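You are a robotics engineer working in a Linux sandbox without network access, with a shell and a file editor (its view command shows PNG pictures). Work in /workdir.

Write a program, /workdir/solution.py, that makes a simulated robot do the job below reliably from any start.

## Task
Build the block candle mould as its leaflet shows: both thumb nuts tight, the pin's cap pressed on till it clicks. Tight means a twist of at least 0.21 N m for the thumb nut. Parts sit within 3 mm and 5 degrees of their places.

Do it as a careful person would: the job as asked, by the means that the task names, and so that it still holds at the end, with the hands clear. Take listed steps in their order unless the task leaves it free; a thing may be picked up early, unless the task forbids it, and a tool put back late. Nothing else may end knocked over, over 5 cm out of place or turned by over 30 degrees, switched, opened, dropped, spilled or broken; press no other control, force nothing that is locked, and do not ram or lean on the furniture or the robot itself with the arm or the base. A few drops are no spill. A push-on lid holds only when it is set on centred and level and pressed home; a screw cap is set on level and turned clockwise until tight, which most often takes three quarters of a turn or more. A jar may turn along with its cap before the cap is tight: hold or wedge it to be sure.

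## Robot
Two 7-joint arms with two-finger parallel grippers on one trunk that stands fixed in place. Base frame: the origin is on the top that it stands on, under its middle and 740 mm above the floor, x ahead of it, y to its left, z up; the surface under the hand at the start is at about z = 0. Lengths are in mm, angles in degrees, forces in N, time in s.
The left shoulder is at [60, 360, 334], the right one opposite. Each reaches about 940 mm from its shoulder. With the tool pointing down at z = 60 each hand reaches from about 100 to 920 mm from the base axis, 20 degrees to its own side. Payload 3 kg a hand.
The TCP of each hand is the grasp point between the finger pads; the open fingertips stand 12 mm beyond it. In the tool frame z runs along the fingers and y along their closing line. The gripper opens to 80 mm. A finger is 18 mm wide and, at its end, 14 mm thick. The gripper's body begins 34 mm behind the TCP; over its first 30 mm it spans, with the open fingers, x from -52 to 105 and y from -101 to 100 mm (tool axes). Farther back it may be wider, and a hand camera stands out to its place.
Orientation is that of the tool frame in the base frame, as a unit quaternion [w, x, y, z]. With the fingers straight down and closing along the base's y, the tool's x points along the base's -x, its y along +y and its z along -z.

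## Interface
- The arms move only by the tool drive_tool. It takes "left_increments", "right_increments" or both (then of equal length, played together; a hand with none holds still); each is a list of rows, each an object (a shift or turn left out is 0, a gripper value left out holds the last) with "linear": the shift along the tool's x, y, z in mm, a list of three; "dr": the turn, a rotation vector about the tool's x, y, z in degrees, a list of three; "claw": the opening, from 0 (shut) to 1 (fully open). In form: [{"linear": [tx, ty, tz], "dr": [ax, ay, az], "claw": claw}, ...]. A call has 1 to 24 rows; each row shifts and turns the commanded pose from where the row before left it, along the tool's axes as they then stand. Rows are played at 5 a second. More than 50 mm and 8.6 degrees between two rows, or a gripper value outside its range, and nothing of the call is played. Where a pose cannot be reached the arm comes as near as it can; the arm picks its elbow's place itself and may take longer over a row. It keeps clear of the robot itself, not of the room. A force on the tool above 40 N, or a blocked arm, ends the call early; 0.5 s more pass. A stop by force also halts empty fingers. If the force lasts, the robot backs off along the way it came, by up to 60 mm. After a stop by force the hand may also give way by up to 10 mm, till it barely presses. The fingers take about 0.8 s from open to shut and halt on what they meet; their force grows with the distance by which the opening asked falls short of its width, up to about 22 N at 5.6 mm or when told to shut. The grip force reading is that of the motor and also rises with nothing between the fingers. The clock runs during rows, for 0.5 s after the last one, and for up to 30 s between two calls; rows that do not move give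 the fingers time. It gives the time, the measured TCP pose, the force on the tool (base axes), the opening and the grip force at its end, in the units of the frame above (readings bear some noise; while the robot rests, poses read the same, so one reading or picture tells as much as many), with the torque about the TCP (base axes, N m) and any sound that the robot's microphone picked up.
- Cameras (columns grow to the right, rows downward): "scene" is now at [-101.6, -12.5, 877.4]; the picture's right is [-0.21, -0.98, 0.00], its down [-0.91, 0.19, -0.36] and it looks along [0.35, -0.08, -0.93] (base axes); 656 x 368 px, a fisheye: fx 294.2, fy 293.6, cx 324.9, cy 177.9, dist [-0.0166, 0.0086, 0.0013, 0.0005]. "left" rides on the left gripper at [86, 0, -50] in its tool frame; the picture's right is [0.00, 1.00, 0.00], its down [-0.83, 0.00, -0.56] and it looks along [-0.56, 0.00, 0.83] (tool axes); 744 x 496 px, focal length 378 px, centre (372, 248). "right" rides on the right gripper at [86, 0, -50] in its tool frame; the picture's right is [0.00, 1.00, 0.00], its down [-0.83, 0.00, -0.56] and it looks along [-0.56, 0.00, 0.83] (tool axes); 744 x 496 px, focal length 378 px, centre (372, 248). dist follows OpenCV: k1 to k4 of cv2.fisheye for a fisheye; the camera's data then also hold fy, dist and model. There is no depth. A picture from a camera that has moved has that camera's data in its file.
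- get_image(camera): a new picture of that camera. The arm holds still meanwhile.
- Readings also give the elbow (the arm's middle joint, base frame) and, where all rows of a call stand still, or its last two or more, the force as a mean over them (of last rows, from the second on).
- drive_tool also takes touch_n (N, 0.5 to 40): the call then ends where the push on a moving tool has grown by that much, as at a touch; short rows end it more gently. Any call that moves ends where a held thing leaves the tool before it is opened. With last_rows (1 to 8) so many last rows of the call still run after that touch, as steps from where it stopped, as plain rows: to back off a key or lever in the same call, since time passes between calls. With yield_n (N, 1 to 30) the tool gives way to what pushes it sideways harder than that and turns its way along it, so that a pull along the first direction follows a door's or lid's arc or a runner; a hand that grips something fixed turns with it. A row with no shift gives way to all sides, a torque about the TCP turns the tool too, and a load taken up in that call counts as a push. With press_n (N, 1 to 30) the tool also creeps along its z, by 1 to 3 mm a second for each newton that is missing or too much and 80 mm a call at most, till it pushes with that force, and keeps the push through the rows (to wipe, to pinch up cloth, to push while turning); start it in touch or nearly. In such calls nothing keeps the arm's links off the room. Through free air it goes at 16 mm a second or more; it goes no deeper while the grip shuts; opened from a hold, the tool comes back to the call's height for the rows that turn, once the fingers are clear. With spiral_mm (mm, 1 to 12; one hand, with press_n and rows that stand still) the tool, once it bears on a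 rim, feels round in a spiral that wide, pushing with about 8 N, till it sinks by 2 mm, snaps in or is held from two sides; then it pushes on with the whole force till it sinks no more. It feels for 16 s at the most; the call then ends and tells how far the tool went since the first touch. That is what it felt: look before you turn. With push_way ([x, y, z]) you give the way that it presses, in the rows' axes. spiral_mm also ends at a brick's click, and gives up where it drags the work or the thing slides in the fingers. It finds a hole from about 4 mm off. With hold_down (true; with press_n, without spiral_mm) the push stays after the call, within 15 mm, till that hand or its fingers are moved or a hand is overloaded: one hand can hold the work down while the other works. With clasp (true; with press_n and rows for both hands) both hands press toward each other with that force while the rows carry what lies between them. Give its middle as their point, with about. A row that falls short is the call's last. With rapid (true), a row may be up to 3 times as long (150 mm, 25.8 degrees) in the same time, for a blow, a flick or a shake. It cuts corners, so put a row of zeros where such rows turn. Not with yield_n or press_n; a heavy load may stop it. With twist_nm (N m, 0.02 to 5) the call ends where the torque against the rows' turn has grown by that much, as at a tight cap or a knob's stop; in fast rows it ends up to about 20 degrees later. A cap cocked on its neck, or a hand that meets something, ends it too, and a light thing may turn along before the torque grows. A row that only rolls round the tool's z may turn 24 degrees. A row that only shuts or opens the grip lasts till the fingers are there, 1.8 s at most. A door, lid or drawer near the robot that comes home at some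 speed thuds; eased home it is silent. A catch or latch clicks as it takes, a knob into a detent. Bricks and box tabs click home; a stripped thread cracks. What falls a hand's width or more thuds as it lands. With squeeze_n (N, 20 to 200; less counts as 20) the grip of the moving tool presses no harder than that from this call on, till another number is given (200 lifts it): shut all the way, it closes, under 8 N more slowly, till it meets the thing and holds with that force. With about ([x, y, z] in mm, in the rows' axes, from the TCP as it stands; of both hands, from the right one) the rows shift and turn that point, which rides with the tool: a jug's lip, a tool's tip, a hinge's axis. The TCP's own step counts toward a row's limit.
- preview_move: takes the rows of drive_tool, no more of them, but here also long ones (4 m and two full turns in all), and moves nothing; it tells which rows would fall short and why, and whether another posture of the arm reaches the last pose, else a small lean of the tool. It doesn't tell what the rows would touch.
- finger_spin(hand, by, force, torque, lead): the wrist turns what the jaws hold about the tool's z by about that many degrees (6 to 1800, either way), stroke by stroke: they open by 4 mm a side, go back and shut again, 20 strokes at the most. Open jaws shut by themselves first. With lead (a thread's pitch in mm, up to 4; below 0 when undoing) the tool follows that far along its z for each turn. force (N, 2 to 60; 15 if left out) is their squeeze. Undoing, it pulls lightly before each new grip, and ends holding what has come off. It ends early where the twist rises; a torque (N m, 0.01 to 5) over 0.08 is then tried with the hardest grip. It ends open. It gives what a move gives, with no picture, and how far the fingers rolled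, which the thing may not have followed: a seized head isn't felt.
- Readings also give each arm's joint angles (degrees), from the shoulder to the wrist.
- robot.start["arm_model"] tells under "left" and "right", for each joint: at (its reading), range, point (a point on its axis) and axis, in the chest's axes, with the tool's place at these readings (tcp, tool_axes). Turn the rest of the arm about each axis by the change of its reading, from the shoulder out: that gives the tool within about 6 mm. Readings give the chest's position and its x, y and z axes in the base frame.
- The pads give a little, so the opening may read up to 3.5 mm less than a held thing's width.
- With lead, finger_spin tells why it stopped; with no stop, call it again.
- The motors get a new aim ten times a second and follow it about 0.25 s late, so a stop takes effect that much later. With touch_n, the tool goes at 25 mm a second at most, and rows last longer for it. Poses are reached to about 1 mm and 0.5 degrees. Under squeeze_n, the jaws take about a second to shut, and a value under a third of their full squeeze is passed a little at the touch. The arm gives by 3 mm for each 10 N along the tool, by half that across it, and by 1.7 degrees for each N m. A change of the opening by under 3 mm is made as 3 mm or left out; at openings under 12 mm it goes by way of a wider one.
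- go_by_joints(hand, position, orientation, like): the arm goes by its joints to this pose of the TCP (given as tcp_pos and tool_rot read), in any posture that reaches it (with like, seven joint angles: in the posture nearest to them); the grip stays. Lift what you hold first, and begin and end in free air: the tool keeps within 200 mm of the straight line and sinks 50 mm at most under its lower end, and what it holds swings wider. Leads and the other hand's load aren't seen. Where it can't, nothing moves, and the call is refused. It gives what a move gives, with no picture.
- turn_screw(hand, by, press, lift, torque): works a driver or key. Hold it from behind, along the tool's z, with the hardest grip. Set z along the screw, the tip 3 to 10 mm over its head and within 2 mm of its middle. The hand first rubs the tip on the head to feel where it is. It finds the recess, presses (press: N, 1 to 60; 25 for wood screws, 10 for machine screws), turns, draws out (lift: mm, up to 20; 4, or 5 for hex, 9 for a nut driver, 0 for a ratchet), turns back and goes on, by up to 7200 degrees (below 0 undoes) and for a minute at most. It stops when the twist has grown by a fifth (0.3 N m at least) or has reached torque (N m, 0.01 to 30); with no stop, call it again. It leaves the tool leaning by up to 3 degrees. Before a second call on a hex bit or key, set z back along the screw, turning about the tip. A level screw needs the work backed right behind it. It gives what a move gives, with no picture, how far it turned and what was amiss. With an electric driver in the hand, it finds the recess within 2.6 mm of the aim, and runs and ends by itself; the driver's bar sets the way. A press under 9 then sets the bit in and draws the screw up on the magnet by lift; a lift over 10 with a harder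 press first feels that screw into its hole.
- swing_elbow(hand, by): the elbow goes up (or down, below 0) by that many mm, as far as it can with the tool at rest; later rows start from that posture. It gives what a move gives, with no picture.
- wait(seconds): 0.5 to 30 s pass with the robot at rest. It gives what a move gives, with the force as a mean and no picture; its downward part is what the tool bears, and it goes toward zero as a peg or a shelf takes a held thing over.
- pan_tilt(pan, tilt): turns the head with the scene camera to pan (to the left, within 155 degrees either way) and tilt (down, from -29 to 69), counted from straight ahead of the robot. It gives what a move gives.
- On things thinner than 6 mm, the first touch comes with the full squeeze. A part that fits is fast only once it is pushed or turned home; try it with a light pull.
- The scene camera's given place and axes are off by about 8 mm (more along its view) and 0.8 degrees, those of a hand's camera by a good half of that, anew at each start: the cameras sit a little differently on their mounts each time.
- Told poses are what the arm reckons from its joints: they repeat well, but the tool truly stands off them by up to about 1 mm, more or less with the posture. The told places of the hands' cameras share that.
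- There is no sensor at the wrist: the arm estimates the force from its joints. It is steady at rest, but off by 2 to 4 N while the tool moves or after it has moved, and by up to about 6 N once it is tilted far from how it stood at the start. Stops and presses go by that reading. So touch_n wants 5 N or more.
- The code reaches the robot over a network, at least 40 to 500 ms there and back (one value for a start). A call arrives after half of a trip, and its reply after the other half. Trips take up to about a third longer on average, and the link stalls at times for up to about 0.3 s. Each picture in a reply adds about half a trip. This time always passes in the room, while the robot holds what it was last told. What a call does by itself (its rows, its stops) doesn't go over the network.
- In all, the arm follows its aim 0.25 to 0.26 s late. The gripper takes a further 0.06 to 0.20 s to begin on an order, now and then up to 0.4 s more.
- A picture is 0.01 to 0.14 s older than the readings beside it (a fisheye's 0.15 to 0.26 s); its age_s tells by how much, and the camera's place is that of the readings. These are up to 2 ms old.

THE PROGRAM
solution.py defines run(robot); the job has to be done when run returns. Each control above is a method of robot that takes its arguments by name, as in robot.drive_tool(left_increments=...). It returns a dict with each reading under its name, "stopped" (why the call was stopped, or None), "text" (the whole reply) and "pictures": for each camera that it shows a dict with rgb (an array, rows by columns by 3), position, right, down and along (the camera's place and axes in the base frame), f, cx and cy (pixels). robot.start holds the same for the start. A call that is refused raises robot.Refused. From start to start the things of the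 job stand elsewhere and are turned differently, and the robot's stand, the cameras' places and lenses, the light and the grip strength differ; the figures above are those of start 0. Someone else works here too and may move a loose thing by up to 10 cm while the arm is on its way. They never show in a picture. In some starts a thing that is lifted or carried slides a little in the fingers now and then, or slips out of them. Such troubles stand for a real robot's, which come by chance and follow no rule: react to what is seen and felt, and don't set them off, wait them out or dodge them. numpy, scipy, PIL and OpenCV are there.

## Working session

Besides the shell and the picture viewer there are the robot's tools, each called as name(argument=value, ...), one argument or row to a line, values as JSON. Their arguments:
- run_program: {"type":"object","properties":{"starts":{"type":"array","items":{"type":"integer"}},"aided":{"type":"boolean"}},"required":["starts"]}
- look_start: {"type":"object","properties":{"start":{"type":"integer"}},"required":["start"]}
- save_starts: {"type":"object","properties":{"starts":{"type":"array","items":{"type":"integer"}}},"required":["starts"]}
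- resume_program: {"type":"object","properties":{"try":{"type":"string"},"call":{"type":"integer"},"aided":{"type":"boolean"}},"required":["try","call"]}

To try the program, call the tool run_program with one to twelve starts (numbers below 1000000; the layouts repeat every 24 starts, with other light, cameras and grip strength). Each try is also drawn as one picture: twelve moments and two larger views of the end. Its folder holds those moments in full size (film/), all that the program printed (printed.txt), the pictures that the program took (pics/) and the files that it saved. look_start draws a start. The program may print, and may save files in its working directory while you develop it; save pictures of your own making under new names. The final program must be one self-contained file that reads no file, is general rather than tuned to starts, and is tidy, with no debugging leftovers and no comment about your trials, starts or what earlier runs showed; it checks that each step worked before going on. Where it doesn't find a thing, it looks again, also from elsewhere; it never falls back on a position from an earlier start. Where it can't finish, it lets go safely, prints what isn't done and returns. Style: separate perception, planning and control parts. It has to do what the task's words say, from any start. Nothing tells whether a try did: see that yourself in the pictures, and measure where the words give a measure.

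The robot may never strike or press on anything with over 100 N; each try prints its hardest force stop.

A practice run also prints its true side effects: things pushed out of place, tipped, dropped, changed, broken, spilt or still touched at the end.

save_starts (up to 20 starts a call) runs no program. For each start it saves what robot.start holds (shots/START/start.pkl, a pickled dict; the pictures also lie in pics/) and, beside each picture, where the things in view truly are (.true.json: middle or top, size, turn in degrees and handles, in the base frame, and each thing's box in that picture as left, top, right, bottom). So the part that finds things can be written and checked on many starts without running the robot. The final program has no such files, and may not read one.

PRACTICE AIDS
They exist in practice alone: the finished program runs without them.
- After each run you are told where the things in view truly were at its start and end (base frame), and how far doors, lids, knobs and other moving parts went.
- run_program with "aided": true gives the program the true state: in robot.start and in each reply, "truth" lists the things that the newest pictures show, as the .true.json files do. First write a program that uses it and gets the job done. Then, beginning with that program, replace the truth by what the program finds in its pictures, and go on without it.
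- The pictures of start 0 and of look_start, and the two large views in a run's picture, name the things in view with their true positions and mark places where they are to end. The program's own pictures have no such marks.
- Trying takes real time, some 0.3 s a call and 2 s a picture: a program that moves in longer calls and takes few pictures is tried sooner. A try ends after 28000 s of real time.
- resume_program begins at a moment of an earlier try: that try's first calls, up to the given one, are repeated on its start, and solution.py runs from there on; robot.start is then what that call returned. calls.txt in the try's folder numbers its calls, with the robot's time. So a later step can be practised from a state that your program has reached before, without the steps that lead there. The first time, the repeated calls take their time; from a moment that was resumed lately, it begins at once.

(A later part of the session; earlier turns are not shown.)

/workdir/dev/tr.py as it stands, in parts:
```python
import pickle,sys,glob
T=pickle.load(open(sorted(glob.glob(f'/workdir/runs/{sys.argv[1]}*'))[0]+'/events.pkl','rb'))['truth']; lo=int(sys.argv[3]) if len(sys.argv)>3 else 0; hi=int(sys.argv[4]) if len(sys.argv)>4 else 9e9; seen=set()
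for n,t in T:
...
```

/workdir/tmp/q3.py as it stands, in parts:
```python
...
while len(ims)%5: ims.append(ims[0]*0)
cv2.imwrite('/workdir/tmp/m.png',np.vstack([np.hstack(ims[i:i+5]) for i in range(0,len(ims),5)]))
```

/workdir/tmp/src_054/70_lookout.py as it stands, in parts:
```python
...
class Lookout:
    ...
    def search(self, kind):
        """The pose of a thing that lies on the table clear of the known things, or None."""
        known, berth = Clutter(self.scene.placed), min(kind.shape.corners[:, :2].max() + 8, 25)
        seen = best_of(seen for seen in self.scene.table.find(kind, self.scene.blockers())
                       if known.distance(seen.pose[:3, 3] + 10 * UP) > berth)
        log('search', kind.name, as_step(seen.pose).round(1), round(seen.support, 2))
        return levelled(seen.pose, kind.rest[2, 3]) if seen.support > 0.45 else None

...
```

run_program(
  starts=[96,97,98,99,100,101,102,103,104,105,106,107],
)

```text
start 96: the program ran to its end; ended at 2193 s after 965 calls; force stops 1, the hardest at 40 N; side effects: none; picture: runs/055_start96/film.png
truly, at the start (base frame, mm): mould base middle [145.0, -137.0, 69.0], turned -6.0 degrees; mould pad middle [361.0, -83.0, 7.0], turned 97.0 degrees; corner post middle [461.0, 119.0, 55.0], turned -88.0 degrees; corner post middle [462.0, 69.0, 55.0], turned -88.0 degrees; corner post middle [411.0, 117.0, 55.0], turned -88.0 degrees; corner post middle [412.0, 67.0, 55.0], turned -88.0 degrees; fluted mould wall middle [362.0, 90.0, 48.0], turned -88.0 degrees; fluted mould wall middle [324.0, 89.0, 48.0], turned -88.0 degrees; smooth mould wall middle [286.0, 87.0, 48.0], turned -88.0 degrees; smooth mould wall middle [248.0, 86.0, 48.0], turned -88.0 degrees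; top frame middle [395.0, -331.0, 17.0], turned -77.0 degrees; centring bar middle [310.0, -350.0, 16.0], turned -77.0 degrees; thumb nut middle [325.0, -185.0, 7.0], turned 170.0 degrees; thumb nut middle [227.0, -461.0, 7.0], turned -147.0 degrees; pin cap middle [430.0, -67.0, 8.0], turned 29.0 degrees; frame rest middle [370.0, -337.0, 6.0], turned -77.0 degrees
truly, at the end (base frame, mm): mould base middle [185.0, -125.0, 69.0], turned -10.0 degrees; mould pad middle [185.0, -125.0, 24.0], turned -100.0 degrees; wick pin middle [185.0, -125.0, 85.0], turned 13.0 degrees; corner post middle [155.0, -84.0, 57.0], turned -100.0 degrees; corner post middle [143.0, -154.0, 57.0], turned -99.0 degrees; corner post middle [214.0, -167.0, 57.0], turned 170.0 degrees; corner post middle [226.0, -96.0, 57.0], turned 80.0 degrees; fluted mould wall middle [149.0, -119.0, 64.0], turned -100.0 degrees; fluted mould wall middle [220.0, -132.0, 64.0], turned 80.0 degrees; smooth mould wall middle [178.0, -161.0, 64.0], turned 170.0 degrees; top frame middle [184.0, -126.0, 112.0], turned -10.0 degrees; centring bar middle [184.0, -126.0, 121.0], turned -10.0 degrees; thumb nut middle [262.0, -139.0, 132.0], turned 179.0 degrees; thumb nut middle [108.0, -112.0, 132.0], turned -91.0 degrees; pin cap middle [185.0, -125.0, 144.0], turned -138.0 degrees
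truly, parts that move: light switch rocker turns from -7 (shut) to 7 (open) degrees: 7 at the start, 7 to 7 on the way, 7 at the end
The mould is built.

start 97: the program ran to its end; ended at 1690 s after 923 calls; force stops 0; side effects: none; picture: runs/055_start97/film.png
truly, at the start (base frame, mm): mould base middle [382.0, -413.0, 69.0], turned -43.0 degrees; wick pin middle [378.0, -266.0, 64.0], turned 88.0 degrees; corner post middle [407.0, -165.0, 55.0], turned -92.0 degrees; corner post middle [405.0, -215.0, 55.0], turned -92.0 degrees; corner post middle [357.0, -163.0, 55.0], turned -92.0 degrees; corner post middle [355.0, -213.0, 55.0], turned -92.0 degrees; fluted mould wall middle [306.0, -186.0, 48.0], turned -92.0 degrees; fluted mould wall middle [268.0, -184.0, 48.0], turned -92.0 degrees; smooth mould wall middle [230.0, -183.0, 48.0], turned -92.0 degrees; smooth mould wall middle [192.0, -181.0, 48.0], turned -92.0 degrees; top frame middle [410.0, -628.0, 17.0], turned -88.0 degrees; centring bar middle [322.0, -631.0, 16.0], turned -88.0 degrees; white interlocking candle middle [405.0, -52.0, 17.0], turned -85.0 degrees; mould leaflet middle [630.0, -443.0, 133.0], turned -87.0 degrees; brown interlocking candle middle [405.0, 40.0, 17.0], turned -96.0 degrees; puzzle leaflet middle [604.0, 190.0, 133.0], turned -90.0 degrees
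truly, at the end (base frame, mm): mould base middle [382.0, -414.0, 69.0], turned -44.0 degrees; mould pad middle [382.0, -414.0, 24.0], turned 46.0 degrees; wick pin middle [382.0, -415.0, 85.0], turned 118.0 degrees; corner post middle [433.0, -413.0, 57.0], turned -44.0 degrees; corner post middle [381.0, -363.0, 57.0], turned -45.0 degrees; corner post middle [383.0, -465.0, 57.0], turned 46.0 degrees; corner post middle [331.0, -415.0, 57.0], turned 136.0 degrees; fluted mould wall middle [355.0, -389.0, 64.0], turned -134.0 degrees; fluted mould wall middle [407.0, -439.0, 64.0], turned -133.0 degrees; smooth mould wall middle [406.0, -388.0, 64.0], turned -43.0 degrees; smooth mould wall middle [357.0, -440.0, 64.0], turned -44.0 degrees; top frame middle [383.0, -414.0, 112.0], turned 136.0 degrees; centring bar middle [383.0, -414.0, 121.0], turned -44.0 degrees; thumb nut middle [438.0, -468.0, 132.0], turned -5.0 degrees; thumb nut middle [326.0, -360.0, 132.0], turned 56.0 degrees; pin cap middle [382.0, -415.0, 144.0], turned 6.0 degrees
truly, parts that move: light switch rocker turns from -7 (shut) to 7 (open) degrees: 7 at the start, 7 to 7 on the way, 7 at the end
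Trouble: there is no free way for the right arm.
Trouble: the nut is not seen where it should be.
The nut is found 72 mm from where it was thought to be, tilted by 0 degrees.
The mould is built.

start 98: the program ran to its end; ended at 2596 s after 1110 calls; force stops 1, the hardest at 40 N; side effects: none; picture: runs/055_start98/film.png
truly, at the start (base frame, mm): mould base middle [385.0, -112.0, 69.0], turned 91.0 degrees; mould pad middle [167.0, -217.0, 7.0], turned -82.0 degrees; corner post middle [456.0, 151.0, 55.0], turned -85.0 degrees; corner post middle [460.0, 102.0, 55.0], turned -85.0 degrees; corner post middle [406.0, 147.0, 55.0], turned -85.0 degrees; corner post middle [410.0, 98.0, 55.0], turned -85.0 degrees; fluted mould wall middle [359.0, 119.0, 48.0], turned -85.0 degrees; fluted mould wall middle [321.0, 116.0, 48.0], turned -85.0 degrees; smooth mould wall middle [283.0, 113.0, 48.0], turned -85.0 degrees; smooth mould wall middle [245.0, 110.0, 48.0], turned -85.0 degrees; top frame middle [393.0, -332.0, 17.0], turned -80.0 degrees; centring bar middle [306.0, -347.0, 16.0], turned -80.0 degrees; thumb nut middle [156.0, -146.0, 7.0], turned -146.0 degrees; thumb nut middle [284.0, -118.0, 7.0], turned -96.0 degrees; mould leaflet middle [628.0, -55.0, 133.0], turned -92.0 degrees; light switch rocker middle [785.0, -250.0, 453.0], turned to 7.0 degrees (shut -7.0, open 7.0)
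truly, at the end (base frame, mm): mould base middle [385.0, -113.0, 69.0], turned 91.0 degrees; corner post middle [348.0, -78.0, 57.0], turned 1.0 degrees; corner post middle [350.0, -150.0, 57.0], turned 1.0 degrees; smooth mould wall middle [349.0, -115.0, 64.0], turned -89.0 degrees; smooth mould wall middle [422.0, -113.0, 64.0], turned 91.0 degrees; top frame middle [386.0, -113.0, 112.0], turned 91.0 degrees; centring bar middle [385.0, -114.0, 121.0], turned 91.0 degrees; thumb nut middle [384.0, -35.0, 132.0], turned -105.0 degrees; thumb nut middle [387.0, -191.0, 132.0], turned 52.0 degrees; pin cap middle [385.0, -113.0, 144.0], turned 61.0 degrees
truly, parts that move: light switch rocker turns from -7 (shut) to 7 (open) degrees: 7 at the start, 7 to 7 on the way, 7 at the end
Trouble: the right hand was stopped: stopped in row 10 (right hand): the held thing left the tool; the commanded pose is now the measured one.
The fluted wall is no longer in the fingers.
The fluted wall is found 10 mm from where it was thought to be, tilted by 90 degrees.
Trouble: the fluted wall is not seen where it should be.
The fluted wall is found 58 mm from where it was thought to be, tilted by 90 degrees.
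Trouble: the left hand was stopped: stopped in row 6 (left hand): the held thing left the tool; the commanded pose is now the measured one.
The nut is no longer in the fingers.
The nut is found 1 mm from where it was thought to be, tilted by 0 degrees.
Trouble: the right hand fell short of its aim.
Trouble: the left hand was stopped: stopped in row 6 (left hand): the held thing left the tool; the commanded pose is now the measured one.
The cap is no longer in the fingers.
The cap is found 83 mm from where it was thought to be, tilted by 179 degrees.
The cap is found 6 mm from where it was thought to be, tilted by 93 degrees.
The mould is built.

start 99: the program ran to its end; ended at 1772 s after 955 calls; force stops 0; side effects: none; picture: runs/055_start99/film.png
truly, at the start (base frame, mm): mould base middle [359.0, -105.0, 69.0], turned 82.0 degrees; mould pad middle [137.0, -207.0, 7.0], turned 54.0 degrees; corner post middle [346.0, 166.0, 55.0], turned -96.0 degrees; corner post middle [340.0, 116.0, 55.0], turned -96.0 degrees; corner post middle [296.0, 171.0, 55.0], turned -96.0 degrees; corner post middle [291.0, 121.0, 55.0], turned -96.0 degrees; fluted mould wall middle [244.0, 152.0, 48.0], turned -96.0 degrees; fluted mould wall middle [206.0, 156.0, 48.0], turned -96.0 degrees; smooth mould wall middle [168.0, 159.0, 48.0], turned -96.0 degrees; smooth mould wall middle [130.0, 163.0, 48.0], turned -96.0 degrees; top frame middle [415.0, -348.0, 17.0], turned -95.0 degrees; centring bar middle [327.0, -341.0, 16.0], turned -95.0 degrees; thumb nut middle [263.0, -265.0, 7.0], turned -134.0 degrees; thumb nut middle [221.0, -59.0, 7.0], turned 48.0 degrees; light switch rocker middle [785.0, -250.0, 453.0], turned to 7.0 degrees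 (shut -7.0, open 7.0); mould leaflet middle [611.0, -39.0, 133.0], turned -95.0 degrees
truly, at the end (base frame, mm): mould base middle [359.0, -104.0, 69.0], turned 81.0 degrees; mould pad middle [360.0, -105.0, 24.0], turned -9.0 degrees; wick pin middle [360.0, -104.0, 85.0], turned 127.0 degrees; corner post middle [400.0, -74.0, 57.0], turned 171.0 degrees; corner post middle [318.0, -135.0, 57.0], turned 171.0 degrees; corner post middle [329.0, -63.0, 57.0], turned -9.0 degrees; corner post middle [389.0, -145.0, 57.0], turned 173.0 degrees; fluted mould wall middle [364.0, -69.0, 64.0], turned -9.0 degrees; fluted mould wall middle [353.0, -140.0, 64.0], turned 172.0 degrees; smooth mould wall middle [394.0, -109.0, 64.0], turned 81.0 degrees; smooth mould wall middle [323.0, -100.0, 64.0], turned 82.0 degrees; top frame middle [359.0, -104.0, 112.0], turned -99.0 degrees; centring bar middle [359.0, -105.0, 121.0], turned 81.0 degrees; thumb nut middle [371.0, -27.0, 132.0], turned -75.0 degrees; thumb nut middle [347.0, -182.0, 132.0], turned -174.0 degrees; pin cap middle [360.0, -104.0, 144.0], turned 108.0 degrees
truly, parts that move: light switch rocker turns from -7 (shut) to 7 (open) degrees: 7 at the start, 7 to 7 on the way, 7 at the end
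Trouble: the cap is not seen where it should be.
The cap is found 97 mm from where it was thought to be, tilted by 0 degrees.
The mould is built.

start 100: the program ran to its end; ended at 1929 s after 998 calls; force stops 0; side effects: none; picture: runs/055_start100/film.png
truly, at the start (base frame, mm): mould base middle [322.0, -411.0, 69.0], turned -100.0 degrees; mould pad middle [451.0, -461.0, 7.0], turned 171.0 degrees; corner post middle [381.0, -146.0, 55.0], turned -85.0 degrees; corner post middle [385.0, -195.0, 55.0], turned -85.0 degrees; corner post middle [331.0, -150.0, 55.0], turned -85.0 degrees; corner post middle [335.0, -200.0, 55.0], turned -85.0 degrees; fluted mould wall middle [284.0, -179.0, 48.0], turned -85.0 degrees; fluted mould wall middle [246.0, -182.0, 48.0], turned -85.0 degrees; smooth mould wall middle [208.0, -185.0, 48.0], turned -85.0 degrees; smooth mould wall middle [170.0, -188.0, 48.0], turned -85.0 degrees; top frame middle [402.0, -636.0, 17.0], turned -84.0 degrees; centring bar middle [315.0, -646.0, 16.0], turned -84.0 degrees; frame rest middle [376.0, -639.0, 6.0], turned -84.0 degrees; white interlocking candle middle [405.0, -52.0, 17.0], turned -85.0 degrees; mould leaflet middle [619.0, -409.0, 133.0], turned -87.0 degrees; brown interlocking candle middle [405.0, 40.0, 17.0], turned -96.0 degrees
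truly, at the end (base frame, mm): mould base middle [362.0, -425.0, 69.0], turned -100.0 degrees; mould pad middle [362.0, -425.0, 24.0], turned 170.0 degrees; wick pin middle [362.0, -425.0, 85.0], turned 34.0 degrees; corner post middle [391.0, -467.0, 57.0], turned -100.0 degrees; corner post middle [404.0, -395.0, 57.0], turned 79.0 degrees; corner post middle [320.0, -453.0, 57.0], turned -10.0 degrees; corner post middle [333.0, -383.0, 57.0], turned -11.0 degrees; fluted mould wall middle [368.0, -389.0, 64.0], turned 169.0 degrees; fluted mould wall middle [355.0, -460.0, 64.0], turned 169.0 degrees; smooth mould wall middle [397.0, -432.0, 64.0], turned -100.0 degrees; smooth mould wall middle [327.0, -418.0, 64.0], turned -100.0 degrees; top frame middle [363.0, -425.0, 112.0], turned -100.0 degrees; centring bar middle [361.0, -424.0, 121.0], turned 80.0 degrees; thumb nut middle [348.0, -501.0, 132.0], turned -59.0 degrees; thumb nut middle [376.0, -348.0, 132.0], turned -46.0 degrees; pin cap middle [362.0, -425.0, 144.0], turned -11.0 degrees
truly, parts that move: light switch rocker turns from -7 (shut) to 7 (open) degrees: 7 at the start, 7 to 7 on the way, 7 at the end
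The mould is built.

start 101: the program ran to its end; ended at 1606 s after 887 calls; force stops 0; side effects: none; picture: runs/055_start101/film.png
truly, at the start (base frame, mm): mould base middle [320.0, -207.0, 69.0], turned -90.0 degrees; mould pad middle [131.0, -193.0, 7.0], turned -129.0 degrees; corner post middle [372.0, 62.0, 55.0], turned -93.0 degrees; corner post middle [369.0, 12.0, 55.0], turned -93.0 degrees; corner post middle [322.0, 65.0, 55.0], turned -93.0 degrees; corner post middle [319.0, 15.0, 55.0], turned -93.0 degrees; fluted mould wall middle [271.0, 43.0, 48.0], turned -93.0 degrees; fluted mould wall middle [233.0, 45.0, 48.0], turned -93.0 degrees; smooth mould wall middle [195.0, 47.0, 48.0], turned -93.0 degrees; smooth mould wall middle [157.0, 49.0, 48.0], turned -93.0 degrees; top frame middle [396.0, -432.0, 17.0], turned -100.0 degrees; centring bar middle [309.0, -417.0, 16.0], turned -100.0 degrees; thumb nut middle [466.0, -193.0, 7.0], turned 5.0 degrees; frame rest middle [370.0, -428.0, 6.0], turned -100.0 degrees; mould leaflet middle [624.0, -208.0, 133.0], turned -93.0 degrees; white interlocking candle middle [405.0, 148.0, 17.0], turned -85.0 degrees
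truly, at the end (base frame, mm): mould base middle [319.0, -207.0, 69.0], turned -90.0 degrees; mould pad middle [319.0, -208.0, 24.0], turned -180.0 degrees; wick pin middle [319.0, -208.0, 85.0], turned 158.0 degrees; corner post middle [283.0, -172.0, 57.0], turned -90.0 degrees; corner post middle [355.0, -243.0, 57.0], turned -180.0 degrees; corner post middle [355.0, -171.0, 57.0], turned 90.0 degrees; corner post middle [284.0, -244.0, 57.0], turned -179.0 degrees; fluted mould wall middle [320.0, -244.0, 64.0], turned -179.0 degrees; smooth mould wall middle [355.0, -207.0, 64.0], turned 90.0 degrees; smooth mould wall middle [284.0, -208.0, 64.0], turned -90.0 degrees; top frame middle [320.0, -208.0, 112.0], turned -90.0 degrees; centring bar middle [319.0, -208.0, 121.0], turned 91.0 degrees; thumb nut middle [319.0, -129.0, 132.0], turned -63.0 degrees; thumb nut middle [320.0, -285.0, 132.0], turned 168.0 degrees; pin cap middle [319.0, -208.0, 144.0], turned -167.0 degrees
truly, parts that move: light switch rocker turns from -7 (shut) to 7 (open) degrees: 7 at the start, 7 to 7 on the way, 7 at the end
The mould is built.

start 102: the program ran to its end; ended at 1728 s after 985 calls; force stops 0; side effects: none; picture: runs/055_start102/film.png
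truly, at the start (base frame, mm): mould base middle [367.0, -116.0, 69.0], turned -3.0 degrees; mould pad middle [178.0, -76.0, 7.0], turned -122.0 degrees; corner post middle [334.0, 170.0, 55.0], turned -72.0 degrees; corner post middle [350.0, 122.0, 55.0], turned -72.0 degrees; corner post middle [287.0, 154.0, 55.0], turned -72.0 degrees; corner post middle [302.0, 107.0, 55.0], turned -72.0 degrees; fluted mould wall middle [247.0, 115.0, 48.0], turned -72.0 degrees; fluted mould wall middle [211.0, 104.0, 48.0], turned -72.0 degrees; smooth mould wall middle [174.0, 92.0, 48.0], turned -72.0 degrees; smooth mould wall middle [138.0, 80.0, 48.0], turned -72.0 degrees; top frame middle [425.0, -327.0, 17.0], turned -86.0 degrees; centring bar middle [337.0, -334.0, 16.0], turned -86.0 degrees; thumb nut middle [238.0, -241.0, 7.0], turned -111.0 degrees; thumb nut middle [248.0, -346.0, 7.0], turned -96.0 degrees; mould leaflet middle [604.0, -55.0, 133.0], turned -86.0 degrees; frame rest middle [399.0, -329.0, 6.0], turned -86.0 degrees
truly, at the end (base frame, mm): mould base middle [366.0, -117.0, 69.0], turned -4.0 degrees; corner post middle [399.0, -155.0, 57.0], turned 86.0 degrees; corner post middle [332.0, -79.0, 57.0], turned 176.0 degrees; corner post middle [328.0, -151.0, 57.0], turned 86.0 degrees; fluted mould wall middle [330.0, -115.0, 64.0], turned -94.0 degrees; fluted mould wall middle [402.0, -119.0, 64.0], turned -94.0 degrees; smooth mould wall middle [363.0, -153.0, 64.0], turned -3.0 degrees; top frame middle [366.0, -116.0, 112.0], turned 176.0 degrees; centring bar middle [365.0, -117.0, 121.0], turned 176.0 degrees; thumb nut middle [444.0, -122.0, 132.0], turned -169.0 degrees; thumb nut middle [288.0, -112.0, 132.0], turned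 56.0 degrees; pin cap middle [366.0, -117.0, 144.0], turned -91.0 degrees
truly, parts that move: light switch rocker turns from -7 (shut) to 7 (open) degrees: 7 at the start, 7 to 7 on the way, 7 at the end
Trouble: the right hand was stopped: stopped in row 7 (right hand): the held thing left the tool; the commanded pose is now the measured one.
The fluted wall is no longer in the fingers.
The fluted wall is found 4 mm from where it was thought to be, tilted by 6 degrees.
Trouble: the base is not seen where it should be.
The base is found 1 mm from where it was thought to be, tilted by 0 degrees.
Trouble: the left arm would fall short on its way down.
Trouble: the cap is not seen where it should be.
The cap is found 1 mm from where it was thought to be, tilted by 0 degrees.
The mould is built.

start 103: the program ran to its end; ended at 1647 s after 904 calls; force stops 0; side effects: none; picture: runs/055_start103/film.png
truly, at the start (base frame, mm): mould base middle [260.0, -130.0, 69.0], turned 27.0 degrees; mould pad middle [180.0, -280.0, 7.0], turned -99.0 degrees; wick pin middle [278.0, 25.0, 64.0], turned 81.0 degrees; corner post middle [319.0, 121.0, 55.0], turned -99.0 degrees; corner post middle [311.0, 72.0, 55.0], turned -99.0 degrees; corner post middle [270.0, 130.0, 55.0], turned -99.0 degrees; corner post middle [262.0, 80.0, 55.0], turned -99.0 degrees; fluted mould wall middle [217.0, 113.0, 48.0], turned -99.0 degrees; fluted mould wall middle [179.0, 119.0, 48.0], turned -99.0 degrees; smooth mould wall middle [142.0, 126.0, 48.0], turned -99.0 degrees; smooth mould wall middle [104.0, 132.0, 48.0], turned -99.0 degrees; top frame middle [371.0, -338.0, 17.0], turned -91.0 degrees; centring bar middle [283.0, -337.0, 16.0],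 turned -91.0 degrees; thumb nut middle [236.0, -364.0, 7.0], turned -170.0 degrees; light switch rocker middle [735.0, -250.0, 453.0], turned to 7.0 degrees (shut -7.0, open 7.0); mould leaflet middle [584.0, -124.0, 133.0], turned -87.0 degrees
truly, at the end (base frame, mm): mould base middle [260.0, -130.0, 69.0], turned 26.0 degrees; mould pad middle [260.0, -130.0, 24.0], turned -154.0 degrees; wick pin middle [260.0, -131.0, 85.0], turned 78.0 degrees; corner post middle [244.0, -178.0, 57.0], turned -154.0 degrees; corner post middle [277.0, -82.0, 57.0], turned -64.0 degrees; corner post middle [212.0, -113.0, 57.0], turned -64.0 degrees; fluted mould wall middle [292.0, -114.0, 64.0], turned -64.0 degrees; fluted mould wall middle [227.0, -145.0, 64.0], turned -64.0 degrees; smooth mould wall middle [276.0, -162.0, 64.0], turned 26.0 degrees; smooth mould wall middle [244.0, -98.0, 64.0], turned 26.0 degrees; top frame middle [260.0, -130.0, 112.0], turned 26.0 degrees; centring bar middle [260.0, -130.0, 121.0], turned -154.0 degrees; thumb nut middle [190.0, -164.0, 132.0], turned -158.0 degrees; thumb nut middle [330.0, -96.0, 132.0], turned 90.0 degrees
truly, parts that move: light switch rocker turns from -7 (shut) to 7 (open) degrees: 7 at the start, 7 to 7 on the way, 7 at the end
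Trouble: the frame stopped 2 mm above its place.
The mould is built.

start 104: the program ran to its end; ended at 2355 s after 1044 calls; force stops 0; side effects: none; picture: runs/055_start104/film.png
truly, at the start (base frame, mm): mould base middle [279.0, -117.0, 69.0], turned -89.0 degrees; mould pad middle [111.0, -124.0, 7.0], turned 29.0 degrees; corner post middle [331.0, 136.0, 55.0], turned -101.0 degrees; corner post middle [322.0, 87.0, 55.0], turned -101.0 degrees; corner post middle [282.0, 145.0, 55.0], turned -101.0 degrees; corner post middle [273.0, 96.0, 55.0], turned -101.0 degrees; fluted mould wall middle [228.0, 130.0, 48.0], turned -101.0 degrees; fluted mould wall middle [191.0, 137.0, 48.0], turned -101.0 degrees; smooth mould wall middle [153.0, 144.0, 48.0], turned -101.0 degrees; smooth mould wall middle [116.0, 151.0, 48.0], turned -101.0 degrees; top frame middle [369.0, -345.0, 17.0], turned -97.0 degrees; centring bar middle [281.0, -335.0, 16.0], turned -97.0 degrees; thumb nut middle [397.0, -75.0, 7.0], turned -115.0 degrees; thumb nut middle [158.0, -198.0, 7.0], turned 145.0 degrees; pin cap middle [415.0, -166.0, 8.0], turned -178.0 degrees; frame rest middle [343.0, -342.0, 6.0], turned -97.0 degrees
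truly, at the end (base frame, mm): mould base middle [279.0, -117.0, 69.0], turned -89.0 degrees; mould pad middle [280.0, -117.0, 24.0], turned 1.0 degrees; wick pin middle [280.0, -117.0, 85.0], turned 32.0 degrees; corner post middle [244.0, -154.0, 57.0], turned -179.0 degrees; corner post middle [243.0, -82.0, 57.0], turned -89.0 degrees; corner post middle [314.0, -81.0, 57.0], turned 1.0 degrees; corner post middle [316.0, -153.0, 57.0], turned -179.0 degrees; fluted mould wall middle [280.0, -153.0, 64.0], turned 1.0 degrees; fluted mould wall middle [279.0, -81.0, 64.0], turned 1.0 degrees; smooth mould wall middle [315.0, -117.0, 64.0], turned -88.0 degrees; smooth mould wall middle [244.0, -118.0, 64.0], turned -89.0 degrees; top frame middle [279.0, -117.0, 112.0], turned 91.0 degrees; centring bar middle [279.0, -117.0, 121.0], turned 91.0 degrees; thumb nut middle [281.0, -195.0, 132.0], turned -98.0 degrees; thumb nut middle [278.0, -39.0, 132.0], turned 13.0 degrees
truly, parts that move: light switch rocker turns from -7 (shut) to 7 (open) degrees: 7 at the start, 7 to 7 on the way, 7 at the end
Trouble: the right hand was stopped: stopped in row 6 (right hand): the held thing left the tool; the commanded pose is now the measured one.
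The post is no longer in the fingers.
The post is found 1 mm from where it was thought to be, tilted by 0 degrees.
Trouble: the right arm was stopped: stopped (right hand): the held thing left the tool; the commanded pose is now the measured one.
The smooth wall is no longer in the fingers.
The smooth wall is found 134 mm from where it was thought to be, tilted by 89 degrees.
The smooth wall is found 20 mm from where it was thought to be, tilted by 91 degrees.
The smooth wall is found 1 mm from where it was thought to be, tilted by 90 degrees.
Trouble: the left arm would fall short on its way down.
The mould is built.

start 105: the program ran to its end; ended at 1823 s after 977 calls; force stops 0; side effects: none; picture: runs/055_start105/film.png
truly, at the start (base frame, mm): mould base middle [401.0, -111.0, 69.0], turned -107.0 degrees; mould pad middle [226.0, -301.0, 7.0], turned -64.0 degrees; corner post middle [413.0, 160.0, 55.0], turned -94.0 degrees; corner post middle [410.0, 110.0, 55.0], turned -94.0 degrees; corner post middle [363.0, 163.0, 55.0], turned -94.0 degrees; corner post middle [360.0, 113.0, 55.0], turned -94.0 degrees; fluted mould wall middle [312.0, 141.0, 48.0], turned -94.0 degrees; fluted mould wall middle [274.0, 144.0, 48.0], turned -94.0 degrees; smooth mould wall middle [236.0, 146.0, 48.0], turned -94.0 degrees; smooth mould wall middle [198.0, 148.0, 48.0], turned -94.0 degrees; top frame middle [459.0, -346.0, 17.0], turned -94.0 degrees; centring bar middle [372.0, -340.0, 16.0], turned -94.0 degrees; thumb nut middle [203.0, -106.0, 7.0], turned 23.0 degrees; thumb nut middle [116.0, -229.0, 7.0], turned 43.0 degrees; pin cap middle [252.0, -426.0, 8.0], turned 107.0 degrees; light switch rocker middle [785.0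, -250.0, 453.0], turned to 7.0 degrees (shut -7.0, open 7.0)
truly, at the end (base frame, mm): mould base middle [401.0, -111.0, 69.0], turned -107.0 degrees; corner post middle [377.0, -66.0, 57.0], turned 163.0 degrees; corner post middle [356.0, -135.0, 57.0], turned -108.0 degrees; smooth mould wall middle [367.0, -101.0, 64.0], turned 73.0 degrees; smooth mould wall middle [435.0, -121.0, 64.0], turned -107.0 degrees; top frame middle [401.0, -112.0, 112.0], turned -107.0 degrees; centring bar middle [401.0, -111.0, 121.0], turned 73.0 degrees; thumb nut middle [378.0, -185.0, 132.0], turned 14.0 degrees; thumb nut middle [424.0, -36.0, 132.0], turned -55.0 degrees
truly, parts that move: light switch rocker turns from -7 (shut) to 7 (open) degrees: 7 at the start, 7 to 7 on the way, 7 at the end
Trouble: the frame stopped 10 mm above its place.
Trouble: the right hand was stopped: stopped in row 4 (right hand): the held thing left the tool; the commanded pose is now the measured one.
The bar is no longer in the fingers.
The bar is found 14 mm from where it was thought to be, tilted by 4 degrees.
Trouble: the right hand fell short of its aim.
Trouble: the right hand fell short of its aim.
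The mould is built.

start 106: the program ran to its end; ended at 1970 s after 880 calls; force stops 0; side effects: none; picture: runs/055_start106/film.png
truly, at the start (base frame, mm): mould base middle [364.0, -397.0, 69.0], turned -143.0 degrees; mould pad middle [178.0, -341.0, 7.0], turned -86.0 degrees; wick pin middle [430.0, -246.0, 64.0], turned 91.0 degrees; corner post middle [453.0, -144.0, 55.0], turned -89.0 degrees; corner post middle [454.0, -194.0, 55.0], turned -89.0 degrees; corner post middle [403.0, -145.0, 55.0], turned -89.0 degrees; corner post middle [404.0, -194.0, 55.0], turned -89.0 degrees; fluted mould wall middle [354.0, -170.0, 48.0], turned -89.0 degrees; fluted mould wall middle [316.0, -171.0, 48.0], turned -89.0 degrees; smooth mould wall middle [278.0, -171.0, 48.0], turned -89.0 degrees; smooth mould wall middle [240.0, -172.0, 48.0], turned -89.0 degrees; top frame middle [301.0, -641.0, 17.0], turned -90.0 degrees; thumb nut middle [450.0, -581.0, 7.0], turned -155.0 degrees; mould leaflet middle [636.0, -467.0, 133.0], turned -89.0 degrees; puzzle leaflet middle [604.0, 190.0, 133.0], turned -90.0 degrees; light switch rocker middle [785.0, -550.0, 453.0], turned to 7.0 degrees (shut -7.0, open 7.0)
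truly, at the end (base frame, mm): mould base middle [364.0, -398.0, 69.0], turned -143.0 degrees; mould pad middle [364.0, -398.0, 24.0], turned -143.0 degrees; wick pin middle [364.0, -398.0, 85.0], turned 22.0 degrees; corner post middle [357.0, -448.0, 57.0], turned -54.0 degrees; corner post middle [414.0, -405.0, 57.0], turned 38.0 degrees; corner post middle [372.0, -347.0, 57.0], turned -144.0 degrees; corner post middle [314.0, -390.0, 57.0], turned 127.0 degrees; fluted mould wall middle [393.0, -377.0, 64.0], turned 126.0 degrees; fluted mould wall middle [336.0, -419.0, 64.0], turned -53.0 degrees; smooth mould wall middle [386.0, -427.0, 64.0], turned -144.0 degrees; smooth mould wall middle [343.0, -369.0, 64.0], turned 36.0 degrees; top frame middle [364.0, -399.0, 112.0], turned 37.0 degrees; centring bar middle [365.0, -398.0, 121.0], turned -143.0 degrees; thumb nut middle [301.0, -444.0, 132.0], turned 161.0 degrees; thumb nut middle [427.0, -351.0, 132.0], turned 15.0 degrees; pin cap middle [364.0, -398.0, 144.0], turned -55.0 degrees
truly, parts that move: light switch rocker turns from -7 (shut) to 7 (open) degrees: 7 at the start, 7 to 7 on the way, 7 at the end
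The mould is built.

start 107: the program ran to its end; ended at 1760 s after 947 calls; force stops 0; side effects: none; picture: runs/055_start107/film.png
truly, at the start (base frame, mm): mould base middle [319.0, -158.0, 69.0], turned -88.0 degrees; mould pad middle [144.0, -197.0, 7.0], turned -25.0 degrees; corner post middle [351.0, 102.0, 55.0], turned -97.0 degrees; corner post middle [345.0, 52.0, 55.0], turned -97.0 degrees; corner post middle [301.0, 107.0, 55.0], turned -97.0 degrees; corner post middle [295.0, 58.0, 55.0], turned -97.0 degrees; fluted mould wall middle [249.0, 89.0, 48.0], turned -97.0 degrees; fluted mould wall middle [211.0, 93.0, 48.0], turned -97.0 degrees; smooth mould wall middle [173.0, 98.0, 48.0], turned -97.0 degrees; smooth mould wall middle [135.0, 102.0, 48.0], turned -97.0 degrees; top frame middle [427.0, -366.0, 17.0], turned -92.0 degrees; centring bar middle [339.0, -362.0, 16.0], turned -92.0 degrees; thumb nut middle [242.0, -384.0, 7.0], turned -107.0 degrees; thumb nut middle [207.0, -295.0, 7.0], turned 39.0 degrees; pin cap middle [446.0, -118.0, 8.0], turned 83.0 degrees; frame rest middle [401.0, -364.0, 6.0], turned -92.0 degrees
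truly, at the end (base frame, mm): mould base middle [319.0, -158.0, 69.0], turned -88.0 degrees; mould pad middle [319.0, -158.0, 24.0], turned -89.0 degrees; wick pin middle [320.0, -158.0, 85.0], turned 116.0 degrees; corner post middle [282.0, -123.0, 57.0], turned -89.0 degrees; corner post middle [355.0, -193.0, 57.0], turned -179.0 degrees; corner post middle [284.0, -194.0, 57.0], turned -89.0 degrees; fluted mould wall middle [320.0, -194.0, 64.0], turned 2.0 degrees; smooth mould wall middle [355.0, -157.0, 64.0], turned 91.0 degrees; smooth mould wall middle [282.0, -158.0, 64.0], turned -88.0 degrees; top frame middle [318.0, -158.0, 112.0], turned -88.0 degrees; centring bar middle [319.0, -157.0, 121.0], turned 91.0 degrees; thumb nut middle [321.0, -236.0, 132.0], turned 148.0 degrees; thumb nut middle [317.0, -80.0, 132.0], turned -64.0 degrees
truly, parts that move: light switch rocker turns from -7 (shut) to 7 (open) degrees: 7 at the start, 7 to 7 on the way, 7 at the end
Trouble: the left arm would fall short on its way down.
Trouble: the cap is not seen where it should be.
The cap is found 59 mm from where it was thought to be, tilted by 0 degrees.
The cap is found 6 mm from where it was thought to be, tilted by 0 degrees.
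The mould is built.
```

```bash
cd /workdir && ls runs/055_start103 runs/055_start103/film && ls runs/055_start103/pics | tail -5 && tail -12 runs/055_start103/calls.txt | cut -c1-260
```

```text
runs/055_start103:
calls.txt
film
film.png
pics
printed.txt
solution.py

runs/055_start103/film:
00_0s.png
01_40s.png
02_124s.png
03_178s.png
04_254s.png
05_396s.png
06_549s.png
07_840s.png
08_981s.png
09_1148s.png
10_1414s.png
11_1647s.png
946_right.png
960_right.json
960_right.png
962_right.json
962_right.png
890 1632.9 s drive_tool
891 1633.7 s drive_tool
892 1634.5 s drive_tool
893 1635.5 s drive_tool
894 1636.7 s drive_tool
895 1638.5 s drive_tool
896 1640.1 s drive_tool
897 1640.2 s get_image
898 1642.3 s drive_tool
899 1642.4 s get_image
900 1644.8 s go_by_joints
901 1646.9 s go_by_joints
```

View /workdir/runs/055_start103/film.png

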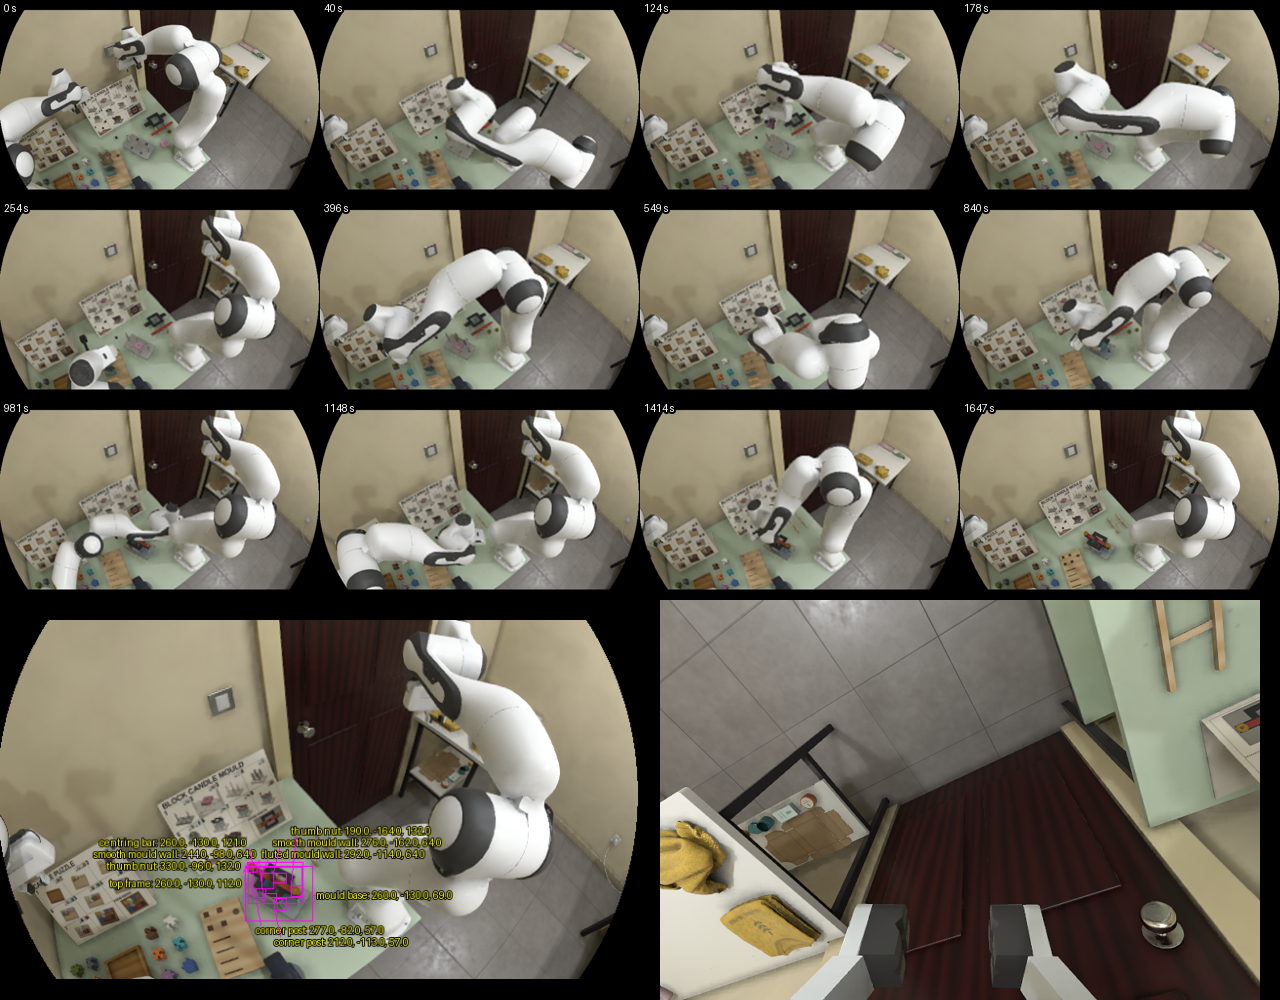

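```bash
cd /workdir && cat > dev/ends.py <<'E'
"""ends.py prefix : montage of the last hand pictures of each run, cropped round the mould."""
import sys,glob,json,re,numpy as np,cv2
tiles=[]
for d in sorted(glob.glob(f'/workdir/runs/{sys.argv[1]}*'),key=lambda d:int(d.split('start')[-1])):
    fs=sorted(glob.glob(d+'/pics/*.png'),key=lambda f:int(re.search(r'(\d+)_\w+\.png',f)[1]))
    f=fs[-int(sys.argv[2]) if len(sys.argv)>2 else -1]
    im=cv2.imread(f)
    im=cv2.resize(im,(496,331),interpolation=cv2.INTER_AREA)
    cv2.putText(im,d.split('start')[-1],(5,22),0,0.8,(0,255,255),2); tiles.append(im)
while len(tiles)%3: tiles.append(tiles[0]*0)
cv2.imwrite('/workdir/tmp/m.png',np.vstack([np.hstack(tiles[k:k+3]) for k in range(0,len(tiles),3)]))
E
python3 dev/ends.py 055 1; cat runs/055_start96/printed.txt; sed -n 1,5p runs/055_start96/calls.txt; grep -v "drive_tool$\|get_image$\|go_by_joints$\|preview_move$" runs/055_start96/calls.txt | head; grep -v "drive_tool$\|get_image$\|go_by_joints$\|preview_move$" runs/055_start98/calls.txt | head -20
```

```text
The mould is built.
1 2.0 s drive_tool
2 4.3 s drive_tool
3 6.8 s go_by_joints
4 9.2 s go_by_joints
5 10.3 s drive_tool
```

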